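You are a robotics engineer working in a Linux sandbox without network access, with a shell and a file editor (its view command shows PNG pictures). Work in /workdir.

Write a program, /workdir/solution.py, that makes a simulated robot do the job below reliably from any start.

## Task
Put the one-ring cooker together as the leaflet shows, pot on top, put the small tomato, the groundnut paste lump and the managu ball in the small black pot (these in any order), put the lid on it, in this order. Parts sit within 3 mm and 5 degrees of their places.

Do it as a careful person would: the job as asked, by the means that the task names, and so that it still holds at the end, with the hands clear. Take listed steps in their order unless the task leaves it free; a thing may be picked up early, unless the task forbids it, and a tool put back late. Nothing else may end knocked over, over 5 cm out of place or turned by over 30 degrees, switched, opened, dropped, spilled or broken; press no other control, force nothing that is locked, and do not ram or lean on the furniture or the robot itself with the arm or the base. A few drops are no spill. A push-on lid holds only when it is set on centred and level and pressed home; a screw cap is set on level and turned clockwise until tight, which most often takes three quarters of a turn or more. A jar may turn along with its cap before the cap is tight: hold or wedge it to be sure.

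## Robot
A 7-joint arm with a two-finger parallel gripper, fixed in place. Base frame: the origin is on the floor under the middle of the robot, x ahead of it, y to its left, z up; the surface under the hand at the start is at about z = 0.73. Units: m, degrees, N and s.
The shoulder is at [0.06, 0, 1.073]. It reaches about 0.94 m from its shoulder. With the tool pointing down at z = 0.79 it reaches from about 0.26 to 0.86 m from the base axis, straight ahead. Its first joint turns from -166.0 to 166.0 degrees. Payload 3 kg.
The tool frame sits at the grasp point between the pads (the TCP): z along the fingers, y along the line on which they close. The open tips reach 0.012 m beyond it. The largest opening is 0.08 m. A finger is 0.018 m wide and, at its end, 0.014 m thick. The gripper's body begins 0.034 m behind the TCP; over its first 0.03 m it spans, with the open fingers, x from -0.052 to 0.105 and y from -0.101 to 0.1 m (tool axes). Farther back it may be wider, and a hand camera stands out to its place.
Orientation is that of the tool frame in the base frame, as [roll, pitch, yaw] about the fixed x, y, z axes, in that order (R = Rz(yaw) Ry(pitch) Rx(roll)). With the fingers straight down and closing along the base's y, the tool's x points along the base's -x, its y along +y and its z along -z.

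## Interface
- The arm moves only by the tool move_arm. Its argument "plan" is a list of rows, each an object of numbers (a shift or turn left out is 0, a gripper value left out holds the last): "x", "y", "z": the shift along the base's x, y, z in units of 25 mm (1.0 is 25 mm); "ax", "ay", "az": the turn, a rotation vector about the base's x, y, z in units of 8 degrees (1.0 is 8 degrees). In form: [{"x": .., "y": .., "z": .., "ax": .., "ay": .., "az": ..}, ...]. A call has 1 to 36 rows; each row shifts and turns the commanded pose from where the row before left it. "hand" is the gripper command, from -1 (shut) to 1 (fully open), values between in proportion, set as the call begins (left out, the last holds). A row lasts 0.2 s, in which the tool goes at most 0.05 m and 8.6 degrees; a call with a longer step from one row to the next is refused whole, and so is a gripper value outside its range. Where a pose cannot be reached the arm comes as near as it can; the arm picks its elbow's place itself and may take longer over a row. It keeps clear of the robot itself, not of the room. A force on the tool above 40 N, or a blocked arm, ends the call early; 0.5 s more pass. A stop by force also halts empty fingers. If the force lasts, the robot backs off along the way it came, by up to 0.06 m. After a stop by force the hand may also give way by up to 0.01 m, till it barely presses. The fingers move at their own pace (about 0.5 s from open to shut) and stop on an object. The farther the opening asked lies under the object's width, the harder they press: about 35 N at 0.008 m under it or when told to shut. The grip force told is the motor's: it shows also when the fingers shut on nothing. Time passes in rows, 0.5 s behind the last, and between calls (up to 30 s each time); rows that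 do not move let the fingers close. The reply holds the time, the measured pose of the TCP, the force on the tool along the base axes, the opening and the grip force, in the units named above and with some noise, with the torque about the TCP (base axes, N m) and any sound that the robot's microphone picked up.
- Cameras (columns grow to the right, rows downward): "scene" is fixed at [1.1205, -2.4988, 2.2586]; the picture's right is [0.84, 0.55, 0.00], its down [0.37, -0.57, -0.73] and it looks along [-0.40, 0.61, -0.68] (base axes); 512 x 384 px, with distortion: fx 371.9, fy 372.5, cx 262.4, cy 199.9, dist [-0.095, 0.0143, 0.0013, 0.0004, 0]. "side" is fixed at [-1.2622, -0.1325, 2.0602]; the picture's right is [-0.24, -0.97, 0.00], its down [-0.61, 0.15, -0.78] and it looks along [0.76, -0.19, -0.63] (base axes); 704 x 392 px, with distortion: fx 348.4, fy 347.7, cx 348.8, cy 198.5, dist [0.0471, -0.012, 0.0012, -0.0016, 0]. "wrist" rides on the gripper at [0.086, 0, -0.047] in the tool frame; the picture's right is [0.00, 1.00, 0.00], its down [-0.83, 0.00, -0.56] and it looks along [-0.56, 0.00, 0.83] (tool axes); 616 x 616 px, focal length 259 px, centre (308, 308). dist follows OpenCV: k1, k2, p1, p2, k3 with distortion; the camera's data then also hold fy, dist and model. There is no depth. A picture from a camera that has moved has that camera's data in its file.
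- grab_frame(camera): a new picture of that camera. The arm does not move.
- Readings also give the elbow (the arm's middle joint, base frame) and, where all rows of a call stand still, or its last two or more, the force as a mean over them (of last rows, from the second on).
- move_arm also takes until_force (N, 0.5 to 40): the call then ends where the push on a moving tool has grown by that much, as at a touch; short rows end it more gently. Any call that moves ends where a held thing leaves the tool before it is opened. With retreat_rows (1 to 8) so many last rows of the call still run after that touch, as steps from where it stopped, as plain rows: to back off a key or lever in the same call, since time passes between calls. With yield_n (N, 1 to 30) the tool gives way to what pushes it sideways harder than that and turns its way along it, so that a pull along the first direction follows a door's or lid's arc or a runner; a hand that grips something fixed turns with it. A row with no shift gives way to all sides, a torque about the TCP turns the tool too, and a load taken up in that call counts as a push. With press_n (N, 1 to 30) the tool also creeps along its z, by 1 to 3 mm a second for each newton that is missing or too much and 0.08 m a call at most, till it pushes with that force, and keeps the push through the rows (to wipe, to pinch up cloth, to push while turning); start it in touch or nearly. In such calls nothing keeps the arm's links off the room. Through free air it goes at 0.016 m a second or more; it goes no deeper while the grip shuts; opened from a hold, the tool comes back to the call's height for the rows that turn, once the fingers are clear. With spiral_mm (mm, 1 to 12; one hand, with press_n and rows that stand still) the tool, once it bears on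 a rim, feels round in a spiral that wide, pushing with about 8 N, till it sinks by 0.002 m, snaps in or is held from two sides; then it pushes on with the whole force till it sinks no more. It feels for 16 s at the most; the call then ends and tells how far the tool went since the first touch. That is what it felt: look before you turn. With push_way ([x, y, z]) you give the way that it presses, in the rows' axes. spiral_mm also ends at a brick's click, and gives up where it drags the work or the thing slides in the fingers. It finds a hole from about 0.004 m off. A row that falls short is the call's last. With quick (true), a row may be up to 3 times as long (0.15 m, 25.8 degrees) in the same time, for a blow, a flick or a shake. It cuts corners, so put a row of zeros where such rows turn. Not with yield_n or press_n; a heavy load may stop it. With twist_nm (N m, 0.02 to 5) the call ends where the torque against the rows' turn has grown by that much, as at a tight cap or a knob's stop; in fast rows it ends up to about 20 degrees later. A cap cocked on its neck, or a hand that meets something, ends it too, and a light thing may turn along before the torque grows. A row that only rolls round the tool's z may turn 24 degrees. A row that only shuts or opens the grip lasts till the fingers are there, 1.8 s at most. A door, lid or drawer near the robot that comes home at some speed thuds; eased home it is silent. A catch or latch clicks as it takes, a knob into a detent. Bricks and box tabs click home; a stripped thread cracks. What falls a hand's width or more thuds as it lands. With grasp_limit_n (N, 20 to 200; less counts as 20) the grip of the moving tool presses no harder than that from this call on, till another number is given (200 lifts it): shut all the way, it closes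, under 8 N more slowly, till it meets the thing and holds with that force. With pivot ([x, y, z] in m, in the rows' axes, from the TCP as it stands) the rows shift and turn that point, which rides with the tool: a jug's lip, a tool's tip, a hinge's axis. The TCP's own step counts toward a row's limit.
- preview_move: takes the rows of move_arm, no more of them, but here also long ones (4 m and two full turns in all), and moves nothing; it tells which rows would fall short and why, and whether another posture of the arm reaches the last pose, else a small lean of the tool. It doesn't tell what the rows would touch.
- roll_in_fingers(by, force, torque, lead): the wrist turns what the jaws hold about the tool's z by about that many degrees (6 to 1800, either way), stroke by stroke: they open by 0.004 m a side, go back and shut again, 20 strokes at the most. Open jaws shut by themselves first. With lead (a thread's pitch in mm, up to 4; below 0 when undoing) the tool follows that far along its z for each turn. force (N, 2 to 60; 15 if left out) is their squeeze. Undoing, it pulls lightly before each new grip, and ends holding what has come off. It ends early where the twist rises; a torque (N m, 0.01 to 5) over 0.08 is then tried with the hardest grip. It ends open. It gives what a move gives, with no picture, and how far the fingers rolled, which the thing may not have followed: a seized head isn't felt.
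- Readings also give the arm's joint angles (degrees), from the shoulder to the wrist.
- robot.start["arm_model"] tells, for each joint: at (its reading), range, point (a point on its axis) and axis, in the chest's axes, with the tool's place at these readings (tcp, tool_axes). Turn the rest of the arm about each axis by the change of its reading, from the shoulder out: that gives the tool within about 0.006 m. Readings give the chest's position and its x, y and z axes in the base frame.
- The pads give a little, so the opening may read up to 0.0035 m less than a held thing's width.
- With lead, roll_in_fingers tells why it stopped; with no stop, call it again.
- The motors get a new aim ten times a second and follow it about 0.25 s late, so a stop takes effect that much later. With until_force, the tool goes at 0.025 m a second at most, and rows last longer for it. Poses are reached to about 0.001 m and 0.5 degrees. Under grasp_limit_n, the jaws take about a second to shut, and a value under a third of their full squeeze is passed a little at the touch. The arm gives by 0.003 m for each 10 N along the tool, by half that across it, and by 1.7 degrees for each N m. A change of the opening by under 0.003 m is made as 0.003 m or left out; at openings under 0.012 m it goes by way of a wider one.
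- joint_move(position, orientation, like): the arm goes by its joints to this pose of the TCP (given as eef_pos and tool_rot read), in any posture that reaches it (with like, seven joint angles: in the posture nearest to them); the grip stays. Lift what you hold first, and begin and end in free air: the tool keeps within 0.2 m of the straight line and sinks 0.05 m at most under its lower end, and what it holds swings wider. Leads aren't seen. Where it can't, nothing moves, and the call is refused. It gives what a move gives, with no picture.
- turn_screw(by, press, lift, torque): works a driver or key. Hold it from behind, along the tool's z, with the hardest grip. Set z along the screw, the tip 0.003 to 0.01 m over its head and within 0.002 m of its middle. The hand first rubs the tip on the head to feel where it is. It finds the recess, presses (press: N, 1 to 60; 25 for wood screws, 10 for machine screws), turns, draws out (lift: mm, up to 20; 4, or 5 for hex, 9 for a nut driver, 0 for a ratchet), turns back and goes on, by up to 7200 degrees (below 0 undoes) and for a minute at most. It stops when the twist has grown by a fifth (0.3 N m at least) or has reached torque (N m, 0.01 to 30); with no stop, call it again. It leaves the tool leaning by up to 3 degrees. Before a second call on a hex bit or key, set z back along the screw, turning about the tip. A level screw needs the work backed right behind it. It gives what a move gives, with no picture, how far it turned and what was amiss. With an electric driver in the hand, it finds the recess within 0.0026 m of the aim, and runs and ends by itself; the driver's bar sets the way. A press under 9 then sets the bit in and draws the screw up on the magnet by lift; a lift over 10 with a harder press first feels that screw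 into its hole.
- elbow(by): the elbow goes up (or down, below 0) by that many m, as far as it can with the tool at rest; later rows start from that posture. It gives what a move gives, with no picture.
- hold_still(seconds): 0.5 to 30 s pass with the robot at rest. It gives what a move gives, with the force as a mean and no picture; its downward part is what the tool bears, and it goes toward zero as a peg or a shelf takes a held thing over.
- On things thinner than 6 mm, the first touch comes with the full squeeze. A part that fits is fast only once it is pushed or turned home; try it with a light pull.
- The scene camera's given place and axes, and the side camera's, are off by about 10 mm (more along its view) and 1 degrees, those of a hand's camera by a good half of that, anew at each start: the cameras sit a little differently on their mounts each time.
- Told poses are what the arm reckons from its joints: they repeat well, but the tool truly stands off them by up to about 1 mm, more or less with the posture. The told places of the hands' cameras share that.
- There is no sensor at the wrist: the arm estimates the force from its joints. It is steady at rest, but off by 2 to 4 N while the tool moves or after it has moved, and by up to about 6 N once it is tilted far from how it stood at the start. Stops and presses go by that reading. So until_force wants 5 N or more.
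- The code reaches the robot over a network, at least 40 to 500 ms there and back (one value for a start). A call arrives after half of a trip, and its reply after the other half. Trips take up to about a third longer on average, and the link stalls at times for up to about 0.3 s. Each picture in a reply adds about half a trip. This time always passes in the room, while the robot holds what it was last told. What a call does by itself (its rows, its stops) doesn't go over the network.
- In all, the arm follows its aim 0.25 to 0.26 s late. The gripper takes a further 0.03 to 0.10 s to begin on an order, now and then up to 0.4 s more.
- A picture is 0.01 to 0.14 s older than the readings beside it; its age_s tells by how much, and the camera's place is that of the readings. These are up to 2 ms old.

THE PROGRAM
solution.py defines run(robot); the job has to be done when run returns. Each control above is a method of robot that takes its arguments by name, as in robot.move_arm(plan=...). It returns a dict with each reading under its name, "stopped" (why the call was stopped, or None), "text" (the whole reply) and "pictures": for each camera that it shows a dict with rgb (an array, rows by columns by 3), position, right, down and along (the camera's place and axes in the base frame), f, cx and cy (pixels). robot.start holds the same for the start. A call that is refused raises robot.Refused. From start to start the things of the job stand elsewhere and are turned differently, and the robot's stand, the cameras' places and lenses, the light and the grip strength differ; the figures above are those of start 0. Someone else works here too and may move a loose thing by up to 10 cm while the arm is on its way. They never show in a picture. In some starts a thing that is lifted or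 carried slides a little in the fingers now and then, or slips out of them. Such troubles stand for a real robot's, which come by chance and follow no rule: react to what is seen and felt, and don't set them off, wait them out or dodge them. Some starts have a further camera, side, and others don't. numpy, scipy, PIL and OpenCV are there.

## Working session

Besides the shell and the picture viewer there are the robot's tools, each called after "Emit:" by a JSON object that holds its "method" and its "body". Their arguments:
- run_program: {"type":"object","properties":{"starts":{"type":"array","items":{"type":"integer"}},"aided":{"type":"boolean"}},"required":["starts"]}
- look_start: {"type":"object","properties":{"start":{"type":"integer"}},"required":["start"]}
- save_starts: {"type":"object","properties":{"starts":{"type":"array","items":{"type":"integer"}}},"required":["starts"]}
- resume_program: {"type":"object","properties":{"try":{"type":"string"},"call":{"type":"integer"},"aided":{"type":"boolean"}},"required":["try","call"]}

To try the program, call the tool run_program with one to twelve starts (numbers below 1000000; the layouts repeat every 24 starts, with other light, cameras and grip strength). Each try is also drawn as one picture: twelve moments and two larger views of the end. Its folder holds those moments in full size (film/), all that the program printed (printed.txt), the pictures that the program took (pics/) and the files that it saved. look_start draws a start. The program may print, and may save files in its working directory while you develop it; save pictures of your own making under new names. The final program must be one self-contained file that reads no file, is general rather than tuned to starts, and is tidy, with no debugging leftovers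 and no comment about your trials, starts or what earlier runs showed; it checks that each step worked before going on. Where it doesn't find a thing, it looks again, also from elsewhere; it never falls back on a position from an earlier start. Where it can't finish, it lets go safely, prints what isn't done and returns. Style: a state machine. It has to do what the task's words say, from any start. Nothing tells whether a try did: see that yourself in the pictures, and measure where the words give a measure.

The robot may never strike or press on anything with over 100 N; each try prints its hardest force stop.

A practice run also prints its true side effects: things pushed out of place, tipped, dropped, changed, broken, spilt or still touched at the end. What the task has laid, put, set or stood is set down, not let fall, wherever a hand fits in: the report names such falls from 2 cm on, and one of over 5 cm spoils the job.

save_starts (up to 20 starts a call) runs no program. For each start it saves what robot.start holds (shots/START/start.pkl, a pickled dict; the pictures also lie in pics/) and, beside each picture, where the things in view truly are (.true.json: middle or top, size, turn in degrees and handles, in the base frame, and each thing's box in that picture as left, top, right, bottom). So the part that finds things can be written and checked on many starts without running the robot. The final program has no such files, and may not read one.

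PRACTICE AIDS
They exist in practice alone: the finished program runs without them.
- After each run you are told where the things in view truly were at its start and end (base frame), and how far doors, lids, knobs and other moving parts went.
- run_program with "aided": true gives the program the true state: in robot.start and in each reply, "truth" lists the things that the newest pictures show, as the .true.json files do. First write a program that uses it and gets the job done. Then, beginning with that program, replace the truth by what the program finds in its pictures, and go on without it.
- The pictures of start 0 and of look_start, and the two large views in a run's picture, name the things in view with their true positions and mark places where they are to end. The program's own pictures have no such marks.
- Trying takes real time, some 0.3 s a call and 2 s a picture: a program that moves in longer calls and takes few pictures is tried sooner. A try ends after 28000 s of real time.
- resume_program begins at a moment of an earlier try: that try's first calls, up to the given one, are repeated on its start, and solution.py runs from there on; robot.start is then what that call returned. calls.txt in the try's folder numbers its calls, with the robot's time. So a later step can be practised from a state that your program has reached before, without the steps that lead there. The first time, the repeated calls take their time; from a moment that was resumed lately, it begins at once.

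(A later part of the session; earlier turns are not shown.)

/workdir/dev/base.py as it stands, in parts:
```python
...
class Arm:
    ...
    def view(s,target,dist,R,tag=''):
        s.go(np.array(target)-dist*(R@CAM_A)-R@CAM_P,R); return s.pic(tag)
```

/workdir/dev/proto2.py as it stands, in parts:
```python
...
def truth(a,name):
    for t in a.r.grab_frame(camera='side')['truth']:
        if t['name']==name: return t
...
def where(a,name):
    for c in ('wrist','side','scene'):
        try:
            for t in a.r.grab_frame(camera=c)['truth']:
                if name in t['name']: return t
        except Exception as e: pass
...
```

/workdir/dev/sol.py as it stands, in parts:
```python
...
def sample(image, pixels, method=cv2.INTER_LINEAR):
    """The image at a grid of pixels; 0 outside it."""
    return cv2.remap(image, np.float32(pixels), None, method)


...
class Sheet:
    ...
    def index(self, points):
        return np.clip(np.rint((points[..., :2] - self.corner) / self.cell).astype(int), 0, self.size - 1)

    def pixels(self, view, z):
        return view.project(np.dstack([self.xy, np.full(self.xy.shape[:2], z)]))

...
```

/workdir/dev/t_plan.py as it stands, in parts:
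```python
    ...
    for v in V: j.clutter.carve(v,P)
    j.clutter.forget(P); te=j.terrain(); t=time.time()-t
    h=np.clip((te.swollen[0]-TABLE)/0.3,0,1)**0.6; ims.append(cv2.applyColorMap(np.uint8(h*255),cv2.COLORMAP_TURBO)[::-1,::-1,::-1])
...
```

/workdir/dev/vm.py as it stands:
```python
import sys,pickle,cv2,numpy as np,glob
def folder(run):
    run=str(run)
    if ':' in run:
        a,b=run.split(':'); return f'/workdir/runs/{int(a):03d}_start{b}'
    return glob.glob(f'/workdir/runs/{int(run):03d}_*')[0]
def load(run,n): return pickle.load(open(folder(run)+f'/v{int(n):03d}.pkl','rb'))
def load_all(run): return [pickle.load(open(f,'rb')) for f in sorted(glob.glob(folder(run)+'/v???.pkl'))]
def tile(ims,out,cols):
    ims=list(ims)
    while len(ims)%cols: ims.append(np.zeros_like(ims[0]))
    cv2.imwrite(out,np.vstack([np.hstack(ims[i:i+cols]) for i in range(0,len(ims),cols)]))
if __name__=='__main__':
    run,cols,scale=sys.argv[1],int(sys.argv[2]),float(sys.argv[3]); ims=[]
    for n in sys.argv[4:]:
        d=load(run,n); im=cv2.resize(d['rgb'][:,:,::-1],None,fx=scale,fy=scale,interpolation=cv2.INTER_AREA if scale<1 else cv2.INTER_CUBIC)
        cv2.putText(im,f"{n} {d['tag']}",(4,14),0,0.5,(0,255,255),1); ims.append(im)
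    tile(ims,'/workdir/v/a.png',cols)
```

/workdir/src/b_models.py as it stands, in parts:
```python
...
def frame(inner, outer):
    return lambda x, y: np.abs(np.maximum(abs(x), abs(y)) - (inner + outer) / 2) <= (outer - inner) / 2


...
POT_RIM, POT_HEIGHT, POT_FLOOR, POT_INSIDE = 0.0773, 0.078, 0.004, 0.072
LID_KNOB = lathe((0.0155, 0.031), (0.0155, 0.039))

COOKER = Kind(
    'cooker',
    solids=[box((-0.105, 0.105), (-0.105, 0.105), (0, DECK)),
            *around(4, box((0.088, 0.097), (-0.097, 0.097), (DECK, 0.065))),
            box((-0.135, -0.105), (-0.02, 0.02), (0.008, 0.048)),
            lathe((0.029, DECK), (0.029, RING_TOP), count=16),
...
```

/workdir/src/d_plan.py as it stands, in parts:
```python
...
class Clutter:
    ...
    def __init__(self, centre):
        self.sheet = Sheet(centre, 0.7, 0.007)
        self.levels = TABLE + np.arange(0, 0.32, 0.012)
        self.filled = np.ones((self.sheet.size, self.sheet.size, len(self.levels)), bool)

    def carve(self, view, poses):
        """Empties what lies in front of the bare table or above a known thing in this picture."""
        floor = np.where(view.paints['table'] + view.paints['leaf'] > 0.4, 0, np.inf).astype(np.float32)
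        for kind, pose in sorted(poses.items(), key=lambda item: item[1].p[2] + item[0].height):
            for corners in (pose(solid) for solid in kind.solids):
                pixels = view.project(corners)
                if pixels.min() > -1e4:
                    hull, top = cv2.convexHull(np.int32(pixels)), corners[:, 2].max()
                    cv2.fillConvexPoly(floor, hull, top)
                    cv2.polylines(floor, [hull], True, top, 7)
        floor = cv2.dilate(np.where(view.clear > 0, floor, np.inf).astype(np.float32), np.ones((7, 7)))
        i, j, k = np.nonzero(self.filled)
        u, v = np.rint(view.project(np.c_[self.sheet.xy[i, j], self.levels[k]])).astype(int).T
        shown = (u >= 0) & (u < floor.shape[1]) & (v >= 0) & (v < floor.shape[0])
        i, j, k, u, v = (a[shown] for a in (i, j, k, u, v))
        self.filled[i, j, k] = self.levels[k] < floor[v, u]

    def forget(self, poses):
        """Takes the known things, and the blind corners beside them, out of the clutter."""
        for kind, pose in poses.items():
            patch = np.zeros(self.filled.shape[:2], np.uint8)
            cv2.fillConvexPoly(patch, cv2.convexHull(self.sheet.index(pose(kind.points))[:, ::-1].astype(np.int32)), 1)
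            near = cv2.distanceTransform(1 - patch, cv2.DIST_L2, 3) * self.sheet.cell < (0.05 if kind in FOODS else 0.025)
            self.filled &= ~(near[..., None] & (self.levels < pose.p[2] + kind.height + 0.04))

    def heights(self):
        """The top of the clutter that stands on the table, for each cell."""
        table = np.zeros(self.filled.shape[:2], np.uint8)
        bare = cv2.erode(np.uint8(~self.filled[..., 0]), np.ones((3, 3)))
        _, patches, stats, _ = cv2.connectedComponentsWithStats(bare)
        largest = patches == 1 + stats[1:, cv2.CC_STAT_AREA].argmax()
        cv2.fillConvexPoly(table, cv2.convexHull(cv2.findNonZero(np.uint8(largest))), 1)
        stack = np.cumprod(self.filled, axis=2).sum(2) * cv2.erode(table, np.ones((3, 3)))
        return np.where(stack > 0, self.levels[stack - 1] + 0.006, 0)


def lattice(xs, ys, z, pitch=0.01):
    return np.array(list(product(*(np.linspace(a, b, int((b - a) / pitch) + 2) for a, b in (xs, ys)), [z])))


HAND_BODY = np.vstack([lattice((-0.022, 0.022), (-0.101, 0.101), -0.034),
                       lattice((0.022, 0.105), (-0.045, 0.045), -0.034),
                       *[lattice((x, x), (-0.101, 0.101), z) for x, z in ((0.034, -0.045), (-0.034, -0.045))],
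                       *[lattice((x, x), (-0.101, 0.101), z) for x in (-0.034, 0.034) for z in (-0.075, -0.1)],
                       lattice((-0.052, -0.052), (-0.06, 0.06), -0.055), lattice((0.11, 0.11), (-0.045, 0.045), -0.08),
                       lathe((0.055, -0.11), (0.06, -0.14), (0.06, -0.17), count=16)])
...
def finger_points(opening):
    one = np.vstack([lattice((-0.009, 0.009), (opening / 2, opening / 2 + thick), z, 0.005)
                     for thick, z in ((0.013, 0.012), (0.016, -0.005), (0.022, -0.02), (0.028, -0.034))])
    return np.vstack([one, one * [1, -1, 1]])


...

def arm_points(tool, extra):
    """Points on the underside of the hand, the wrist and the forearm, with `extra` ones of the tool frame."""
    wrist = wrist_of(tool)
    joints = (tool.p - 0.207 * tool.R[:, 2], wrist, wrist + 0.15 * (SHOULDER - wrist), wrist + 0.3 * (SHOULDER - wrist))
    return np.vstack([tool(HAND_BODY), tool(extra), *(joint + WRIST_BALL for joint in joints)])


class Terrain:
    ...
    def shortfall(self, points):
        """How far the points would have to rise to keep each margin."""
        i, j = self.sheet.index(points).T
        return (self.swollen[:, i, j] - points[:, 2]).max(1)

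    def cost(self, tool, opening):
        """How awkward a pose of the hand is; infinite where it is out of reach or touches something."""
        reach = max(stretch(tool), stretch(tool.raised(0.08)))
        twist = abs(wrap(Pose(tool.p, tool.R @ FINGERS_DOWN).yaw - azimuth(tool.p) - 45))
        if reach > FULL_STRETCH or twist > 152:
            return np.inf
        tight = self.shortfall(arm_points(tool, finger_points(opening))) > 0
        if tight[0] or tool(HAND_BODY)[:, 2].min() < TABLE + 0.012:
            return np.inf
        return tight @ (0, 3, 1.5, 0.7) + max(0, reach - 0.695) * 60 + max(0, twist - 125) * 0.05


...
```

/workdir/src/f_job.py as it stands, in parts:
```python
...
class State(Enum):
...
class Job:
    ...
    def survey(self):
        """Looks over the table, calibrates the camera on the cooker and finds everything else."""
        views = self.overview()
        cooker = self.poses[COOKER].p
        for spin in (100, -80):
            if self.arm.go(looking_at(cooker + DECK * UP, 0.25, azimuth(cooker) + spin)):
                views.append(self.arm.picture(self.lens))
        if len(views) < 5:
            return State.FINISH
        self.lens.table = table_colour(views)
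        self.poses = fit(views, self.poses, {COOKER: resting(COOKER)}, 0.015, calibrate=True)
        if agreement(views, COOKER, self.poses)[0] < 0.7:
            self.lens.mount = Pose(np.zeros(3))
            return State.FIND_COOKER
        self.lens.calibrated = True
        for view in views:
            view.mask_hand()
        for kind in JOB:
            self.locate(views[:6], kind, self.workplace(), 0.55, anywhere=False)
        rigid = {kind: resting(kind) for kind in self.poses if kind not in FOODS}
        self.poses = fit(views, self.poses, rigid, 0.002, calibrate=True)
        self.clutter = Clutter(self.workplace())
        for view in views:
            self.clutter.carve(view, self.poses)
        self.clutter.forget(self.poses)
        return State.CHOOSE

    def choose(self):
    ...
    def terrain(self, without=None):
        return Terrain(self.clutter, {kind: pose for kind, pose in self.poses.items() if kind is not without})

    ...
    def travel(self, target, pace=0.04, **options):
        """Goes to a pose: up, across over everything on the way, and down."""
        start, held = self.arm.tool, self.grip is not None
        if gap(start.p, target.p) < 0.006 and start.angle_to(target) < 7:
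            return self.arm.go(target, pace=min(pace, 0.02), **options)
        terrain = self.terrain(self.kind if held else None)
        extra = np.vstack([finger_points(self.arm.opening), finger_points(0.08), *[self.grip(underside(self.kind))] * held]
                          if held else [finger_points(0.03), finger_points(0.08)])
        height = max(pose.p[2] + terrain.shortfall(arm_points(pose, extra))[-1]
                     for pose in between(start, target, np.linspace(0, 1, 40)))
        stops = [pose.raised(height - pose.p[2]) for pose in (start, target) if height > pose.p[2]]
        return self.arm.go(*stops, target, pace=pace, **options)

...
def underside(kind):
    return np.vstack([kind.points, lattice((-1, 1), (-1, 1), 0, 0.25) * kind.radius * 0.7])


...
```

View /workdir/v/a.png

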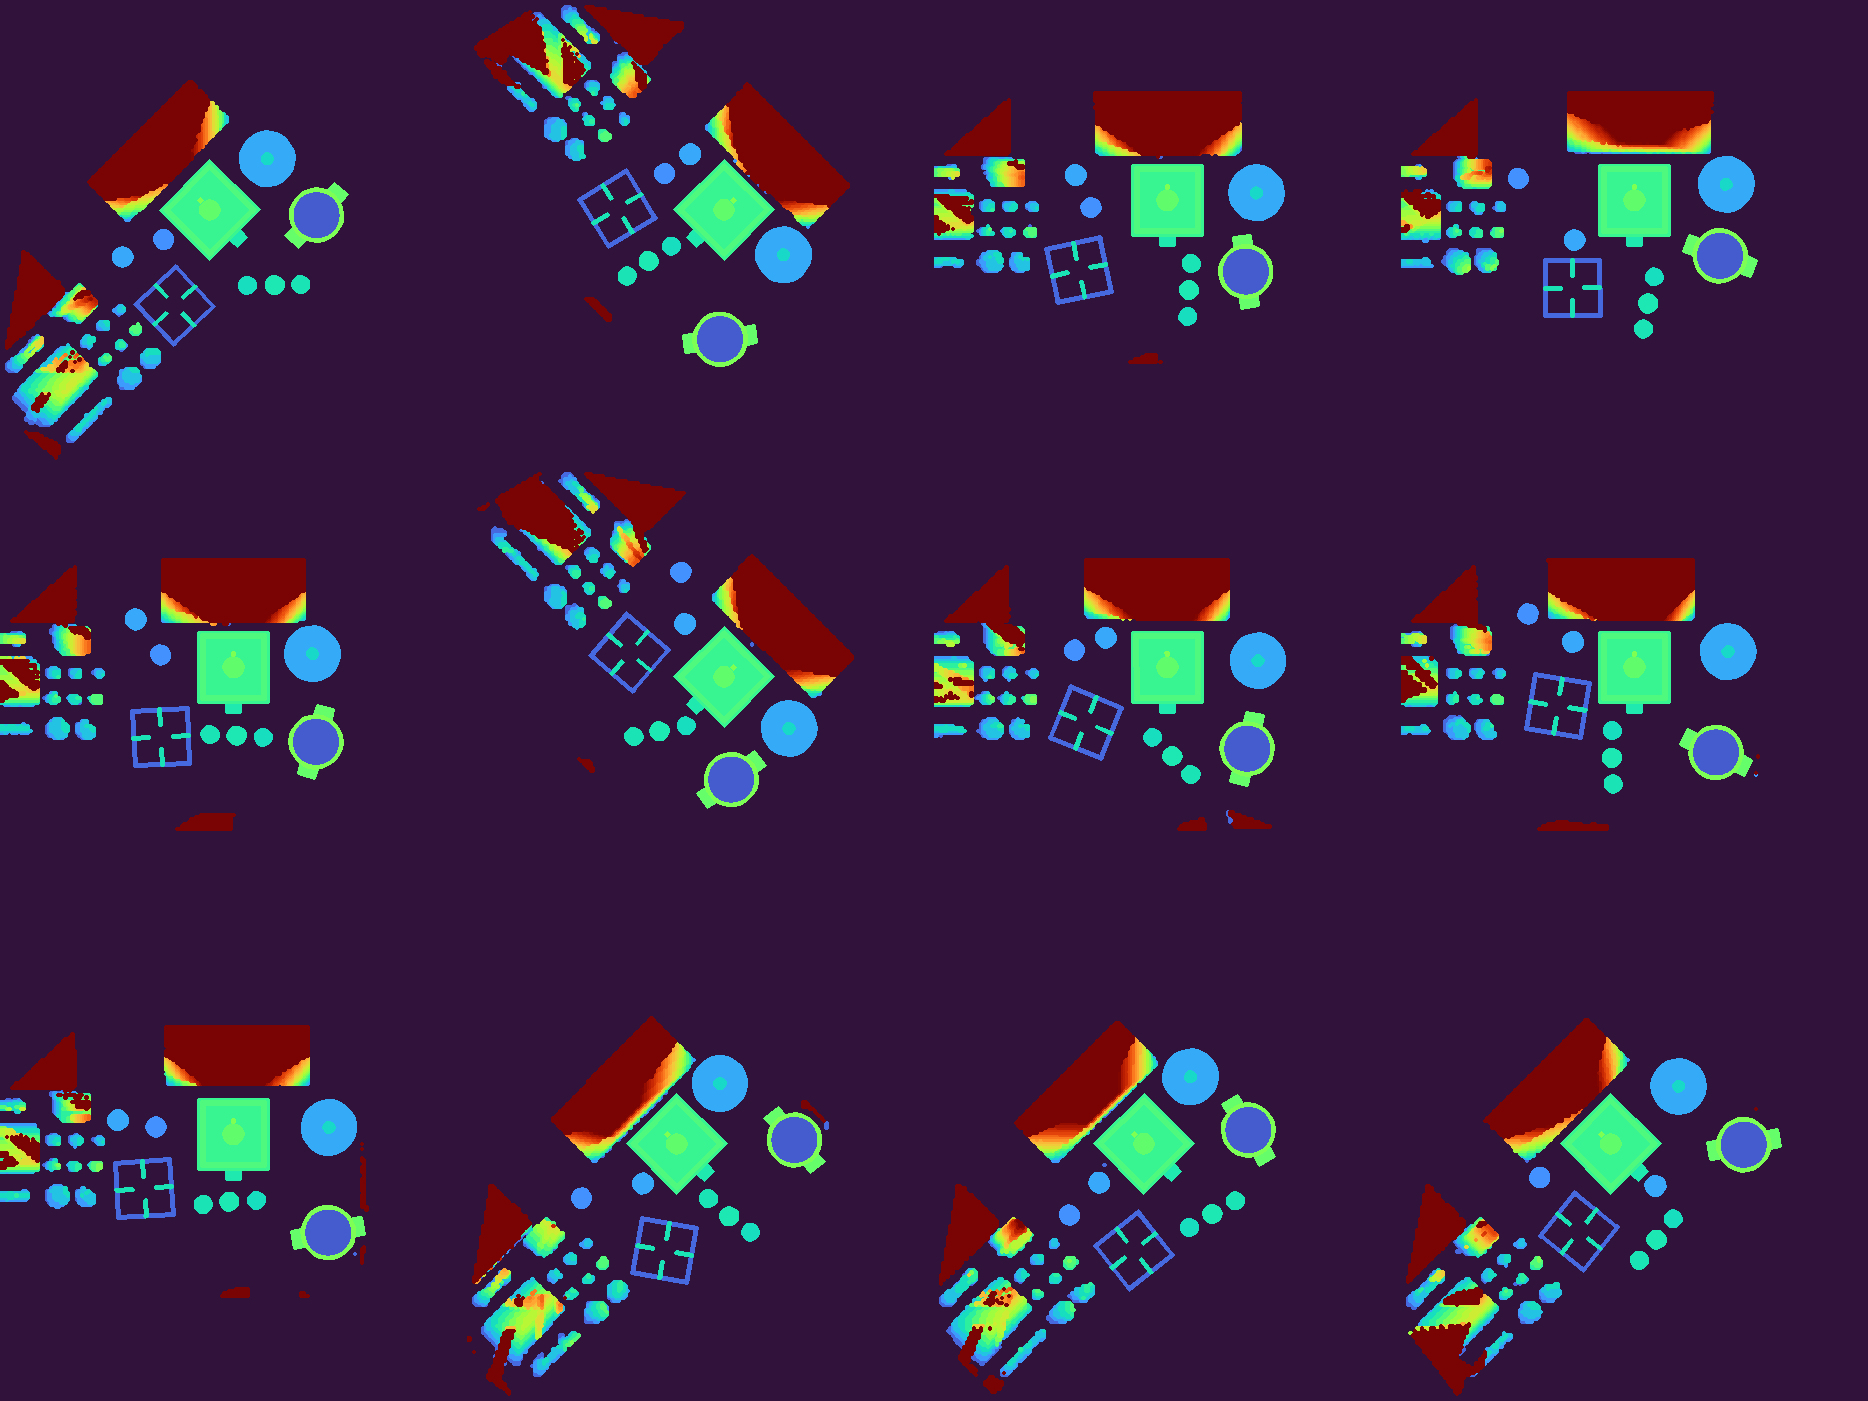

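```bash
cd /workdir; python3 - <<'EOF'
import json
T=json.load(open('runs/010_start61/truth.json'))
for t in (T.values() if isinstance(T,dict) else T): print(json.dumps(t)[:260])
EOF
```

```text
{"name": "burner crown", "centre": [0.839, 0.365, 0.74], "size": [0.058, 0.058, 0.021], "yaw": -79.0, "tilt": 0, "foot_top_z": [0.73, 0.751]}
{"name": "little burner cap", "centre": [0.801, 0.459, 0.737], "size": [0.056, 0.056, 0.015], "yaw": -50.0, "tilt": 0, "foot_top_z": [0.73, 0.745]}
{"name": "square pan support", "centre": [0.583, 0.425, 0.753], "size": [0.17, 0.17, 0.046], "yaw": -112.0, "tilt": 0, "foot_top_z": [0.73, 0.776]}
{"name": "small black pot", "centre": [0.505, -0.059, 0.769], "size": [0.221, 0.158, 0.078], "yaw": -13.0, "tilt": 0, "foot_top_z": [0.73, 0.808]}
{"name": "small tomato", "centre": [0.427, 0.111, 0.757], "size": [0.049, 0.049, 0.037], "yaw": 155.0, "tilt": 0, "foot_top_z": [0.738, 0.775]}
{"name": "pot", "top": [0.505, -0.059, 0.734], "size": [0.106, 0.106], "yaw": -13.0}
{"name": "groundnut paste lump", "centre": [0.539, 0.224, 0.755], "size": [0.05, 0.047, 0.034], "yaw": 45.0, "tilt": 0, "foot_top_z": [0.738, 0.772]}
{"name": "managu ball", "centre": [0.483, 0.167, 0.758], "size": [0.054, 0.052, 0.04], "yaw": 45.0, "tilt": 0, "foot_top_z": [0.738, 0.778]}
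{"name": "steel pot lid", "centre": [0.769, -0.092, 0.75], "size": [0.162, 0.162, 0.041], "yaw": 114.0, "tilt": 0, "foot_top_z": [0.73, 0.771]}
{"name": "prep board", "centre": [0.483, 0.168, 0.734], "size": [0.225, 0.07, 0.008], "yaw": 45.0, "tilt": 0, "foot_top_z": [0.73, 0.738]}
{"name": "one-ring cooker", "centre": [0.748, 0.18, 0.769], "size": [0.21, 0.24, 0.079], "yaw": -90.0, "tilt": 0, "foot_top_z": [0.73, 0.809]}
{"name": "crank grip", "centre": [0.655, 0.59, 0.758], "size": [0.029, 0.029, 0.056], "yaw": -90.0, "tilt": 0, "foot_top_z": [0.73, 0.786]}
{"name": "upper burr", "centre": [0.565, 0.615, 0.74], "size": [0.056, 0.056, 0.021], "yaw": -90.0, "tilt": 0, "foot_top_z": [0.73, 0.751]}
{"name": "spacer collar", "centre": [0.655, 0.655, 0.745], "size": [0.022, 0.022, 0.03], "yaw": -90.0, "tilt": 0, "foot_top_z": [0.73, 0.76]}
{"name": "spindle cap", "centre": [0.73, 0.582, 0.74], "size": [0.022, 0.022, 0.02], "yaw": -90.0, "tilt": 0, "foot_top_z": [0.73, 0.75]}
{"name": "mill spindle", "centre": [0.83, 0.655, 0.829], "size": [0.01, 0.01, 0.187], "yaw": -90.0, "tilt": 0, "foot_top_z": [0.736, 0.923]}
{"name": "mill thumb nut", "centre": [0.73, 0.647, 0.739], "size": [0.03, 0.03, 0.019], "yaw": -90.0, "tilt": 0, "foot_top_z": [0.73, 0.749]}
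{"name": "spindle holder", "centre": [0.83, 0.655, 0.752], "size": [0.08, 0.07, 0.045], "yaw": -90.0, "tilt": 0, "foot_top_z": [0.73, 0.775]}
{"name": "feed worm", "centre": [0.655, 0.718, 0.747], "size": [0.025, 0.025, 0.034], "yaw": -90.0, "tilt": 0, "foot_top_z": [0.73, 0.764]}
{"name": "leaflet", "centre": [0.994, 0.209, 0.863], "size": [0.42, 0.193, 0.265], "yaw": -91.0, "tilt": 0, "foot_top_z": [0.73, 0.995]}
{"name": "sugar pot", "centre": [0.825, -0.39, 0.759], "size": [0.056, 0.056, 0.058], "yaw": -90.0, "tilt": 0, "foot_top_z": [0.73, 0.788]}
{"name": "sugar pot lid", "centre": [0.695, -0.39, 0.745], "size": [0.058, 0.058, 0.031], "yaw": -90.0, "tilt": 0, "foot_top_z": [0.73, 0.761]}
```

```bash
cd /workdir; python3 dev/vm.py 10:61 3 1 9 10 12 13 14 6
```

```text
(no output)
```

View /workdir/v/a.png

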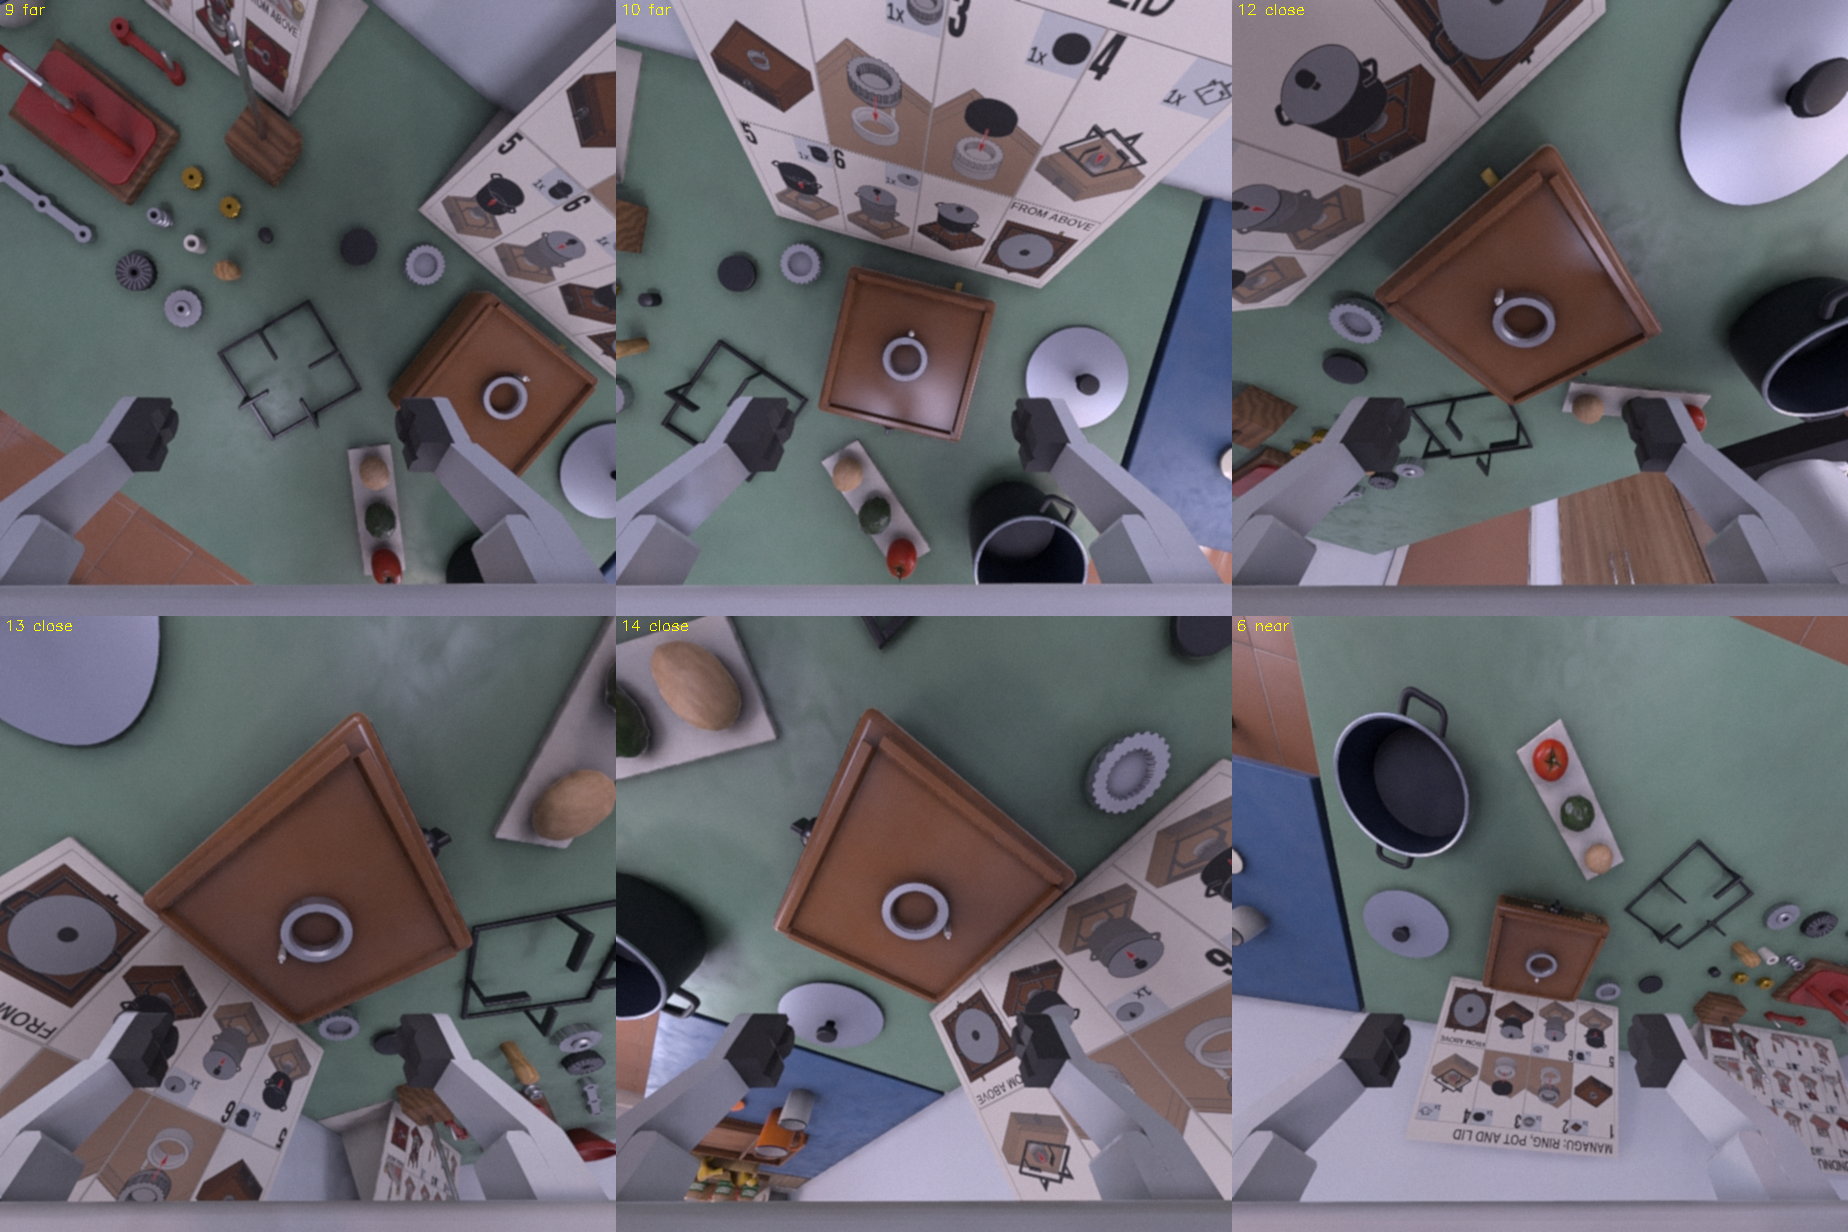

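```bash
cd /workdir; python3 - <<'EOF'
import json,glob,numpy as np
for f in sorted(glob.glob('runs/010_start*/truth.json')):
    T=json.load(open(f)); T={t['name']:t for t in (T.values() if isinstance(T,dict) else T)}
    c=T['one-ring cooker']; l=T.get('leaflet')
    if not l: print(f,'none'); continue
    a=np.radians(c['yaw']+90); d=np.array(l['centre'][:2])-c['centre'][:2]
    print(f[5:16],l['size'],l['yaw']-c['yaw'],round(d@[np.cos(a),np.sin(a)]-l['size'][1]/2,3),round(d@[-np.sin(a),np.cos(a)],3))
EOF
python3 - <<'EOF'
p='/workdir/src/d_plan.py'; s=open(p).read()
s=s.replace('''        self.filled = np.ones((self.sheet.size, self.sheet.size, len(self.levels)), bool)
''','''        self.filled = np.ones((self.sheet.size, self.sheet.size, len(self.levels)), bool)
        self.seen = np.zeros(self.filled.shape[:2], bool)
''')
s=s.replace('''        self.filled[i, j, k] = self.levels[k] < floor[v, u]
''','''        self.filled[i, j, k] = self.levels[k] < floor[v, u]
        self.seen |= sample(view.clear, self.sheet.pixels(view, TABLE)) > 0.99
''')
a=s.index("    def heights(self):"); b=s.index("def lattice")
s=s[:a]+'''    def lean_leaflet(self, cooker):
        """Empties the space over the leaflet, which leans back behind the cooker."""
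        x, y = ((self.sheet.xy - cooker.p[:2]) @ cooker.R[:2, :2]).transpose(2, 0, 1)
        foot = x[self.filled[..., 0] & (x > 0.11) & (abs(y) < 0.18)].min(initial=0.2)
        face = TABLE + 0.02 + LEAFLET_SLOPE * (x - foot)
        self.filled &= ~(((x >= foot) & (abs(y) < 0.28))[..., None] & (self.levels > face[..., None]))

    def heights(self):
        """The top of the clutter that stands on the table, for each cell."""
        table = np.zeros(self.seen.shape, np.uint8)
        bare = cv2.erode(np.uint8(~self.filled[..., 0]), np.ones((3, 3)))
        _, patches, stats, _ = cv2.connectedComponentsWithStats(bare)
        largest = patches == 1 + stats[1:, cv2.CC_STAT_AREA].argmax()
        cv2.fillConvexPoly(table, cv2.convexHull(cv2.findNonZero(np.uint8(largest))), 1)
        inside = cv2.erode(table & self.seen, np.ones((13, 13)))
        stack = np.cumprod(self.filled, axis=2).sum(2) * inside
        return np.where(stack > 0, self.levels[stack.astype(int) - 1] + 0.006, 0)


'''+s[b:]
s=s.replace('''        tight = self.shortfall(arm_points(tool, finger_points(opening))) > 0
        if tight[0] or tool(HAND_BODY)[:, 2].min() < TABLE + 0.012:
            return np.inf
        return tight @ (0, 3, 1.5, 0.7) + max''','''        body, tips = self.shortfall(arm_points(tool)) > 0, self.shortfall(tool(finger_points(opening))) > 0
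        if body[0] or tips[0] or tool(HAND_BODY)[:, 2].min() < TABLE + 0.012:
            return np.inf
        return body @ (0, 3, 1.5, 0.7) + tips @ (0, 2, 1, 0.4) + max''')
s=s.replace('''def arm_points(tool, extra):
    """Points on the underside of the hand, the wrist and the forearm, with `extra` ones of the tool frame."""''','''def arm_points(tool):
    """Points on the underside of the hand's body, the wrist and the forearm."""''')
s=s.replace("np.vstack([tool(HAND_BODY), tool(extra), *(joint","np.vstack([tool(HAND_BODY), *(joint")
open(p,'w').write(s)
p='/workdir/src/b_models.py'; s=open(p).read()
s=s.replace("LID_KNOB = ","LEAFLET_SLOPE = 2.2\nLID_KNOB = ",1)
open(p,'w').write(s)
p='/workdir/src/f_job.py'; s=open(p).read()
s=s.replace('''        self.clutter.forget(self.poses)
        return State.CHOOSE''','''        self.clutter.forget(self.poses)
        self.clutter.lean_leaflet(self.poses[COOKER])
        return State.CHOOSE''')
s=s.replace('''        extra = np.vstack([finger_points(self.arm.opening), finger_points(0.08), *[self.grip(underside(self.kind))] * held]
                          if held else [finger_points(0.03), finger_points(0.08)])
        height = max(pose.p[2] + terrain.shortfall(arm_points(pose, extra))[-1]
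''','''        below = np.vstack([finger_points(0.03), finger_points(0.08)])
        if held:
            below = np.vstack([below, self.grip(underside(self.kind))])
        height = max(pose.p[2] + terrain.shortfall(np.vstack([arm_points(pose), pose(below)]))[-1]
''')
open(p,'w').write(s)
p='/workdir/dev/t_plan.py'; s=open(p).read()
s=s.replace("j.clutter.forget(P);","j.clutter.forget(P); j.clutter.lean_leaflet(P[COOKER]);")
open(p,'w').write(s)
EOF
cd dev && time python3 t_plan.py
```

```text
010_start48 [0.42, 0.193, 0.265] 0.0 0.152 -0.015
010_start49 [0.42, 0.193, 0.265] 0.0 0.141 -0.0
010_start51 [0.42, 0.193, 0.265] 0.0 0.142 0.0
010_start53 [0.42, 0.193, 0.265] -1.0 0.15 -0.016
010_start57 [0.42, 0.193, 0.265] 0.0 0.142 0.0
010_start58 [0.42, 0.193, 0.265] 1.0 0.147 -0.018
010_start61 [0.42, 0.193, 0.265] -1.0 0.15 0.029
010_start62 [0.42, 0.193, 0.265] -1.0 0.148 0.038
010_start65 [0.42, 0.193, 0.265] 0.0 0.154 -0.012
010_start66 [0.42, 0.193, 0.265] 0.0 0.141 0.0
010_start67 [0.42, 0.193, 0.265] -1.0 0.15 0.011
010_start71 [0.42, 0.193, 0.265] 0.0 0.141 0.0
48 1.5 crown s163 p43 r3 c3.2>s167 c4.2 (0.1) | r cap s105 p36 r-0 c1.6>s112 c3.4 (0.2) | pport s63 p0 r0 c0.0>s89 c1.4 (0.1) | pot s164 p-0 r0 c0.0>s136 c0.0 (0.0) |  ball s47 p0 r0 c0.0>s46 c7.6 (0.3) | omato s164 p-0 r0 c0.0>s80 c9.3 (0.3) | paste s80 p0 r-0 c0.0>s151 c18.3 (0.2) | lid s57 p-8 r0 c0.0>s37 c0.0 (0.1)
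49 1.4 crown s115 p22 r0 c0.7>s171 c1.6 (0.3) | r cap s-74 p0 r0 c0.7>s-54 c3.4 (1.0) | pport s49 p0 r0 c0.0>s87 c1.5 (0.1) | pot s28 p-0 r0 c0.0>s-53 c0.2 (0.0) |  ball s-16 p0 r0 c0.0>s-14 c7.6 (0.3) | omato s91 p0 r0 c0.0>s138 c9.1 (0.3) | paste s-14 p0 r-0 c0.0>s59 c18.3 (0.2) | lid s159 p0 r-0 c0.0>s146 c0.0 (0.1)
51 1.4 crown s-20 p-8 r0 c0.5>s-48 c1.6 (0.6) | r cap s125 p-0 r0 c0.0>s142 c3.4 (1.1) | pport s-14 p-0 r-0 c0.0>s2 c1.4 (0.1) | pot s3 p0 r-0 c0.0>s55 c0.3 (0.0) |  ball s-31 p0 r0 c0.0>s-44 c7.6 (0.3) | omato s7 p0 r0 c0.0>s-13 c9.0 (0.3) | paste s-79 p-0 r0 c0.0>s64 c18.7 (0.2) | lid s-49 p-0 r0 c0.0>s-68 c0.0 (0.3)
53 1.4 crown s155 p8 r0 c2.2>s132 c1.6 (0.4) | r cap s181 p29 r-3 c3.9>s161 c3.6 (0.1) | pport s-21 p-0 r0 c0.0>s2 c1.4 (0.1) | pot s141 p0 r0 c0.0>s136 c0.1 (0.0) |  ball s-3 p-0 r-0 c0.0>s-14 c7.6 (0.3) | omato s107 p-0 r0 c0.0>s138 c9.1 (0.3) | paste s-2 p-0 r-0 c0.0>s59 c18.3 (0.2) | lid s163 p29 r0 c0.0>s141 c0.0 (0.1)
57 1.4 crown s163 p43 r-3 c1.6>s166 c4.2 (0.1) | r cap s-72 p0 r0 c0.0>s-58 c3.4 (1.1) | pport s75 p0 r0 c0.0>s95 c1.4 (0.1) | pot s147 p-0 r0 c0.0>s55 c0.3 (0.0) |  ball s50 p-8 r0 c0.7>s45 c7.6 (0.3) | omato s-39 p0 r0 c0.0>s17 c9.1 (0.3) | paste s-0 p0 r0 c0.0>s-56 c18.2 (0.2) | lid s167 p0 r-0 c0.0>s157 c0.0 (0.2)
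58 1.4 crown s-81 p-8 r-0 c0.1>s0 c1.7 (0.3) | r cap s168 p36 r-0 c1.8>s160 c3.5 (0.2) | pport s-13 p0 r0 c0.0>s5 c1.4 (0.1) | pot s58 p0 r0 c0.0>s-49 c0.3 (0.0) |  ball s-28 p0 r0 c0.0>s-26 c7.6 (0.3) | omato s77 p0 r0 c0.0>s127 c9.1 (0.3) | paste s6 p0 r-0 c0.0>s48 c18.2 (0.2) | lid s-15 p-8 r0 c0.0>s-35 c0.0 (0.1)
61 1.4 crown NONE | r cap s168 p36 r-0 c0.9>s145 c3.6 (0.2) | pport s-58 p-0 r0 c0.0>s-14 c1.5 (0.1) | pot s14 p0 r-0 c2.2>s-95 c1.1 (0.0) |  ball s23 p0 r0 c0.0>s29 c7.6 (0.3) | omato s-72 p-8 r0 c0.0>s0 c9.2 (0.3) | paste s-50 p0 r-0 c0.0>s-72 c18.2 (0.2) | lid s121 p0 r-0 c0.0>s105 c0.0 (0.3)
62 1.4 crown s121 p36 r0 c2.2>s140 c1.4 (0.2) | r cap s169 p43 r-3 c4.2>s165 c3.5 (0.1) | pport s-22 p-0 r-0 c0.0>s11 c1.4 (0.1) | pot s67 p-0 r0 c0.0>s63 c0.1 (0.0) |  ball s8 p0 r-0 c0.0>s10 c7.6 (0.3) | omato s120 p-0 r0 c0.0>s159 c9.1 (0.3) | paste s7 p0 r-0 c0.0>s88 c18.3 (0.2) | lid s170 p22 r0 c0.0>s150 c0.0 (0.1)
65 1.3 crown s164 p22 r3 c3.3>s158 c3.5 (0.2) | r cap s153 p8 r-0 c0.0>s163 c3.4 (1.0) | pport s-32 p0 r0 c0.0>s-7 c1.4 (0.1) | pot s89 p0 r0 c0.0>s48 c0.0 (0.0) |  ball s123 p8 r0 c0.7>s127 c7.6 (0.3) | omato s-66 p0 r0 c0.0>s-49 c8.9 (0.2) | paste NONE | lid s82 p0 r0 c0.0>s53 c0.0 (0.3)
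66 1.4 crown s-90 p-8 r-0 c1.2>s20 c1.8 (0.4) | r cap s175 p36 r-0 c1.4>s159 c3.6 (0.2) | pport s24 p0 r0 c0.0>s10 c1.5 (0.1) | pot s69 p0 r-0 c0.0>s144 c0.4 (0.0) |  ball s-23 p0 r0 c0.0>s-21 c7.6 (0.3) | omato s-5 p0 r-0 c0.0>s-48 c10.0 (0.2) | paste s-80 p-0 r-0 c0.0>s52 c19.4 (0.2) | lid NONE
67 1.4 crown s112 p29 r0 c0.7>s167 c1.6 (0.3) | r cap s39 p-15 r0 c0.3>s57 c3.4 (0.8) | pport s-31 p0 r0 c0.0>s2 c1.4 (0.1) | pot s48 p0 r-0 c0.0>s136 c0.4 (0.0) |  ball s78 p-0 r0 c0.0>s76 c7.6 (0.3) | omato s-72 p0 r-0 c0.0>s-70 c9.0 (0.3) | paste s69 p-0 r-0 c0.0>s2 c18.4 (0.2) | lid s163 p22 r-0 c0.4>s152 c0.0 (0.1)
71 1.4 crown s168 p22 r0 c0.7>s182 c2.1 (0.4) | r cap s149 p36 r-0 c0.7>s157 c3.4 (0.2) | pport s73 p-0 r-0 c0.0>s89 c1.4 (0.1) | pot s134 p-0 r0 c0.0>s136 c0.1 (0.0) |  ball s-74 p0 r0 c0.0>s-59 c7.6 (0.3) | omato s7 p0 r-0 c0.0>s95 c9.2 (0.3) | paste s-74 p-0 r0 c0.0>s16 c19.4 (0.3) | lid s156 p8 r-0 c0.0>s137 c0.0 (0.2)
real	0m43.831s
user	0m54.915s
sys	0m0.399s
```

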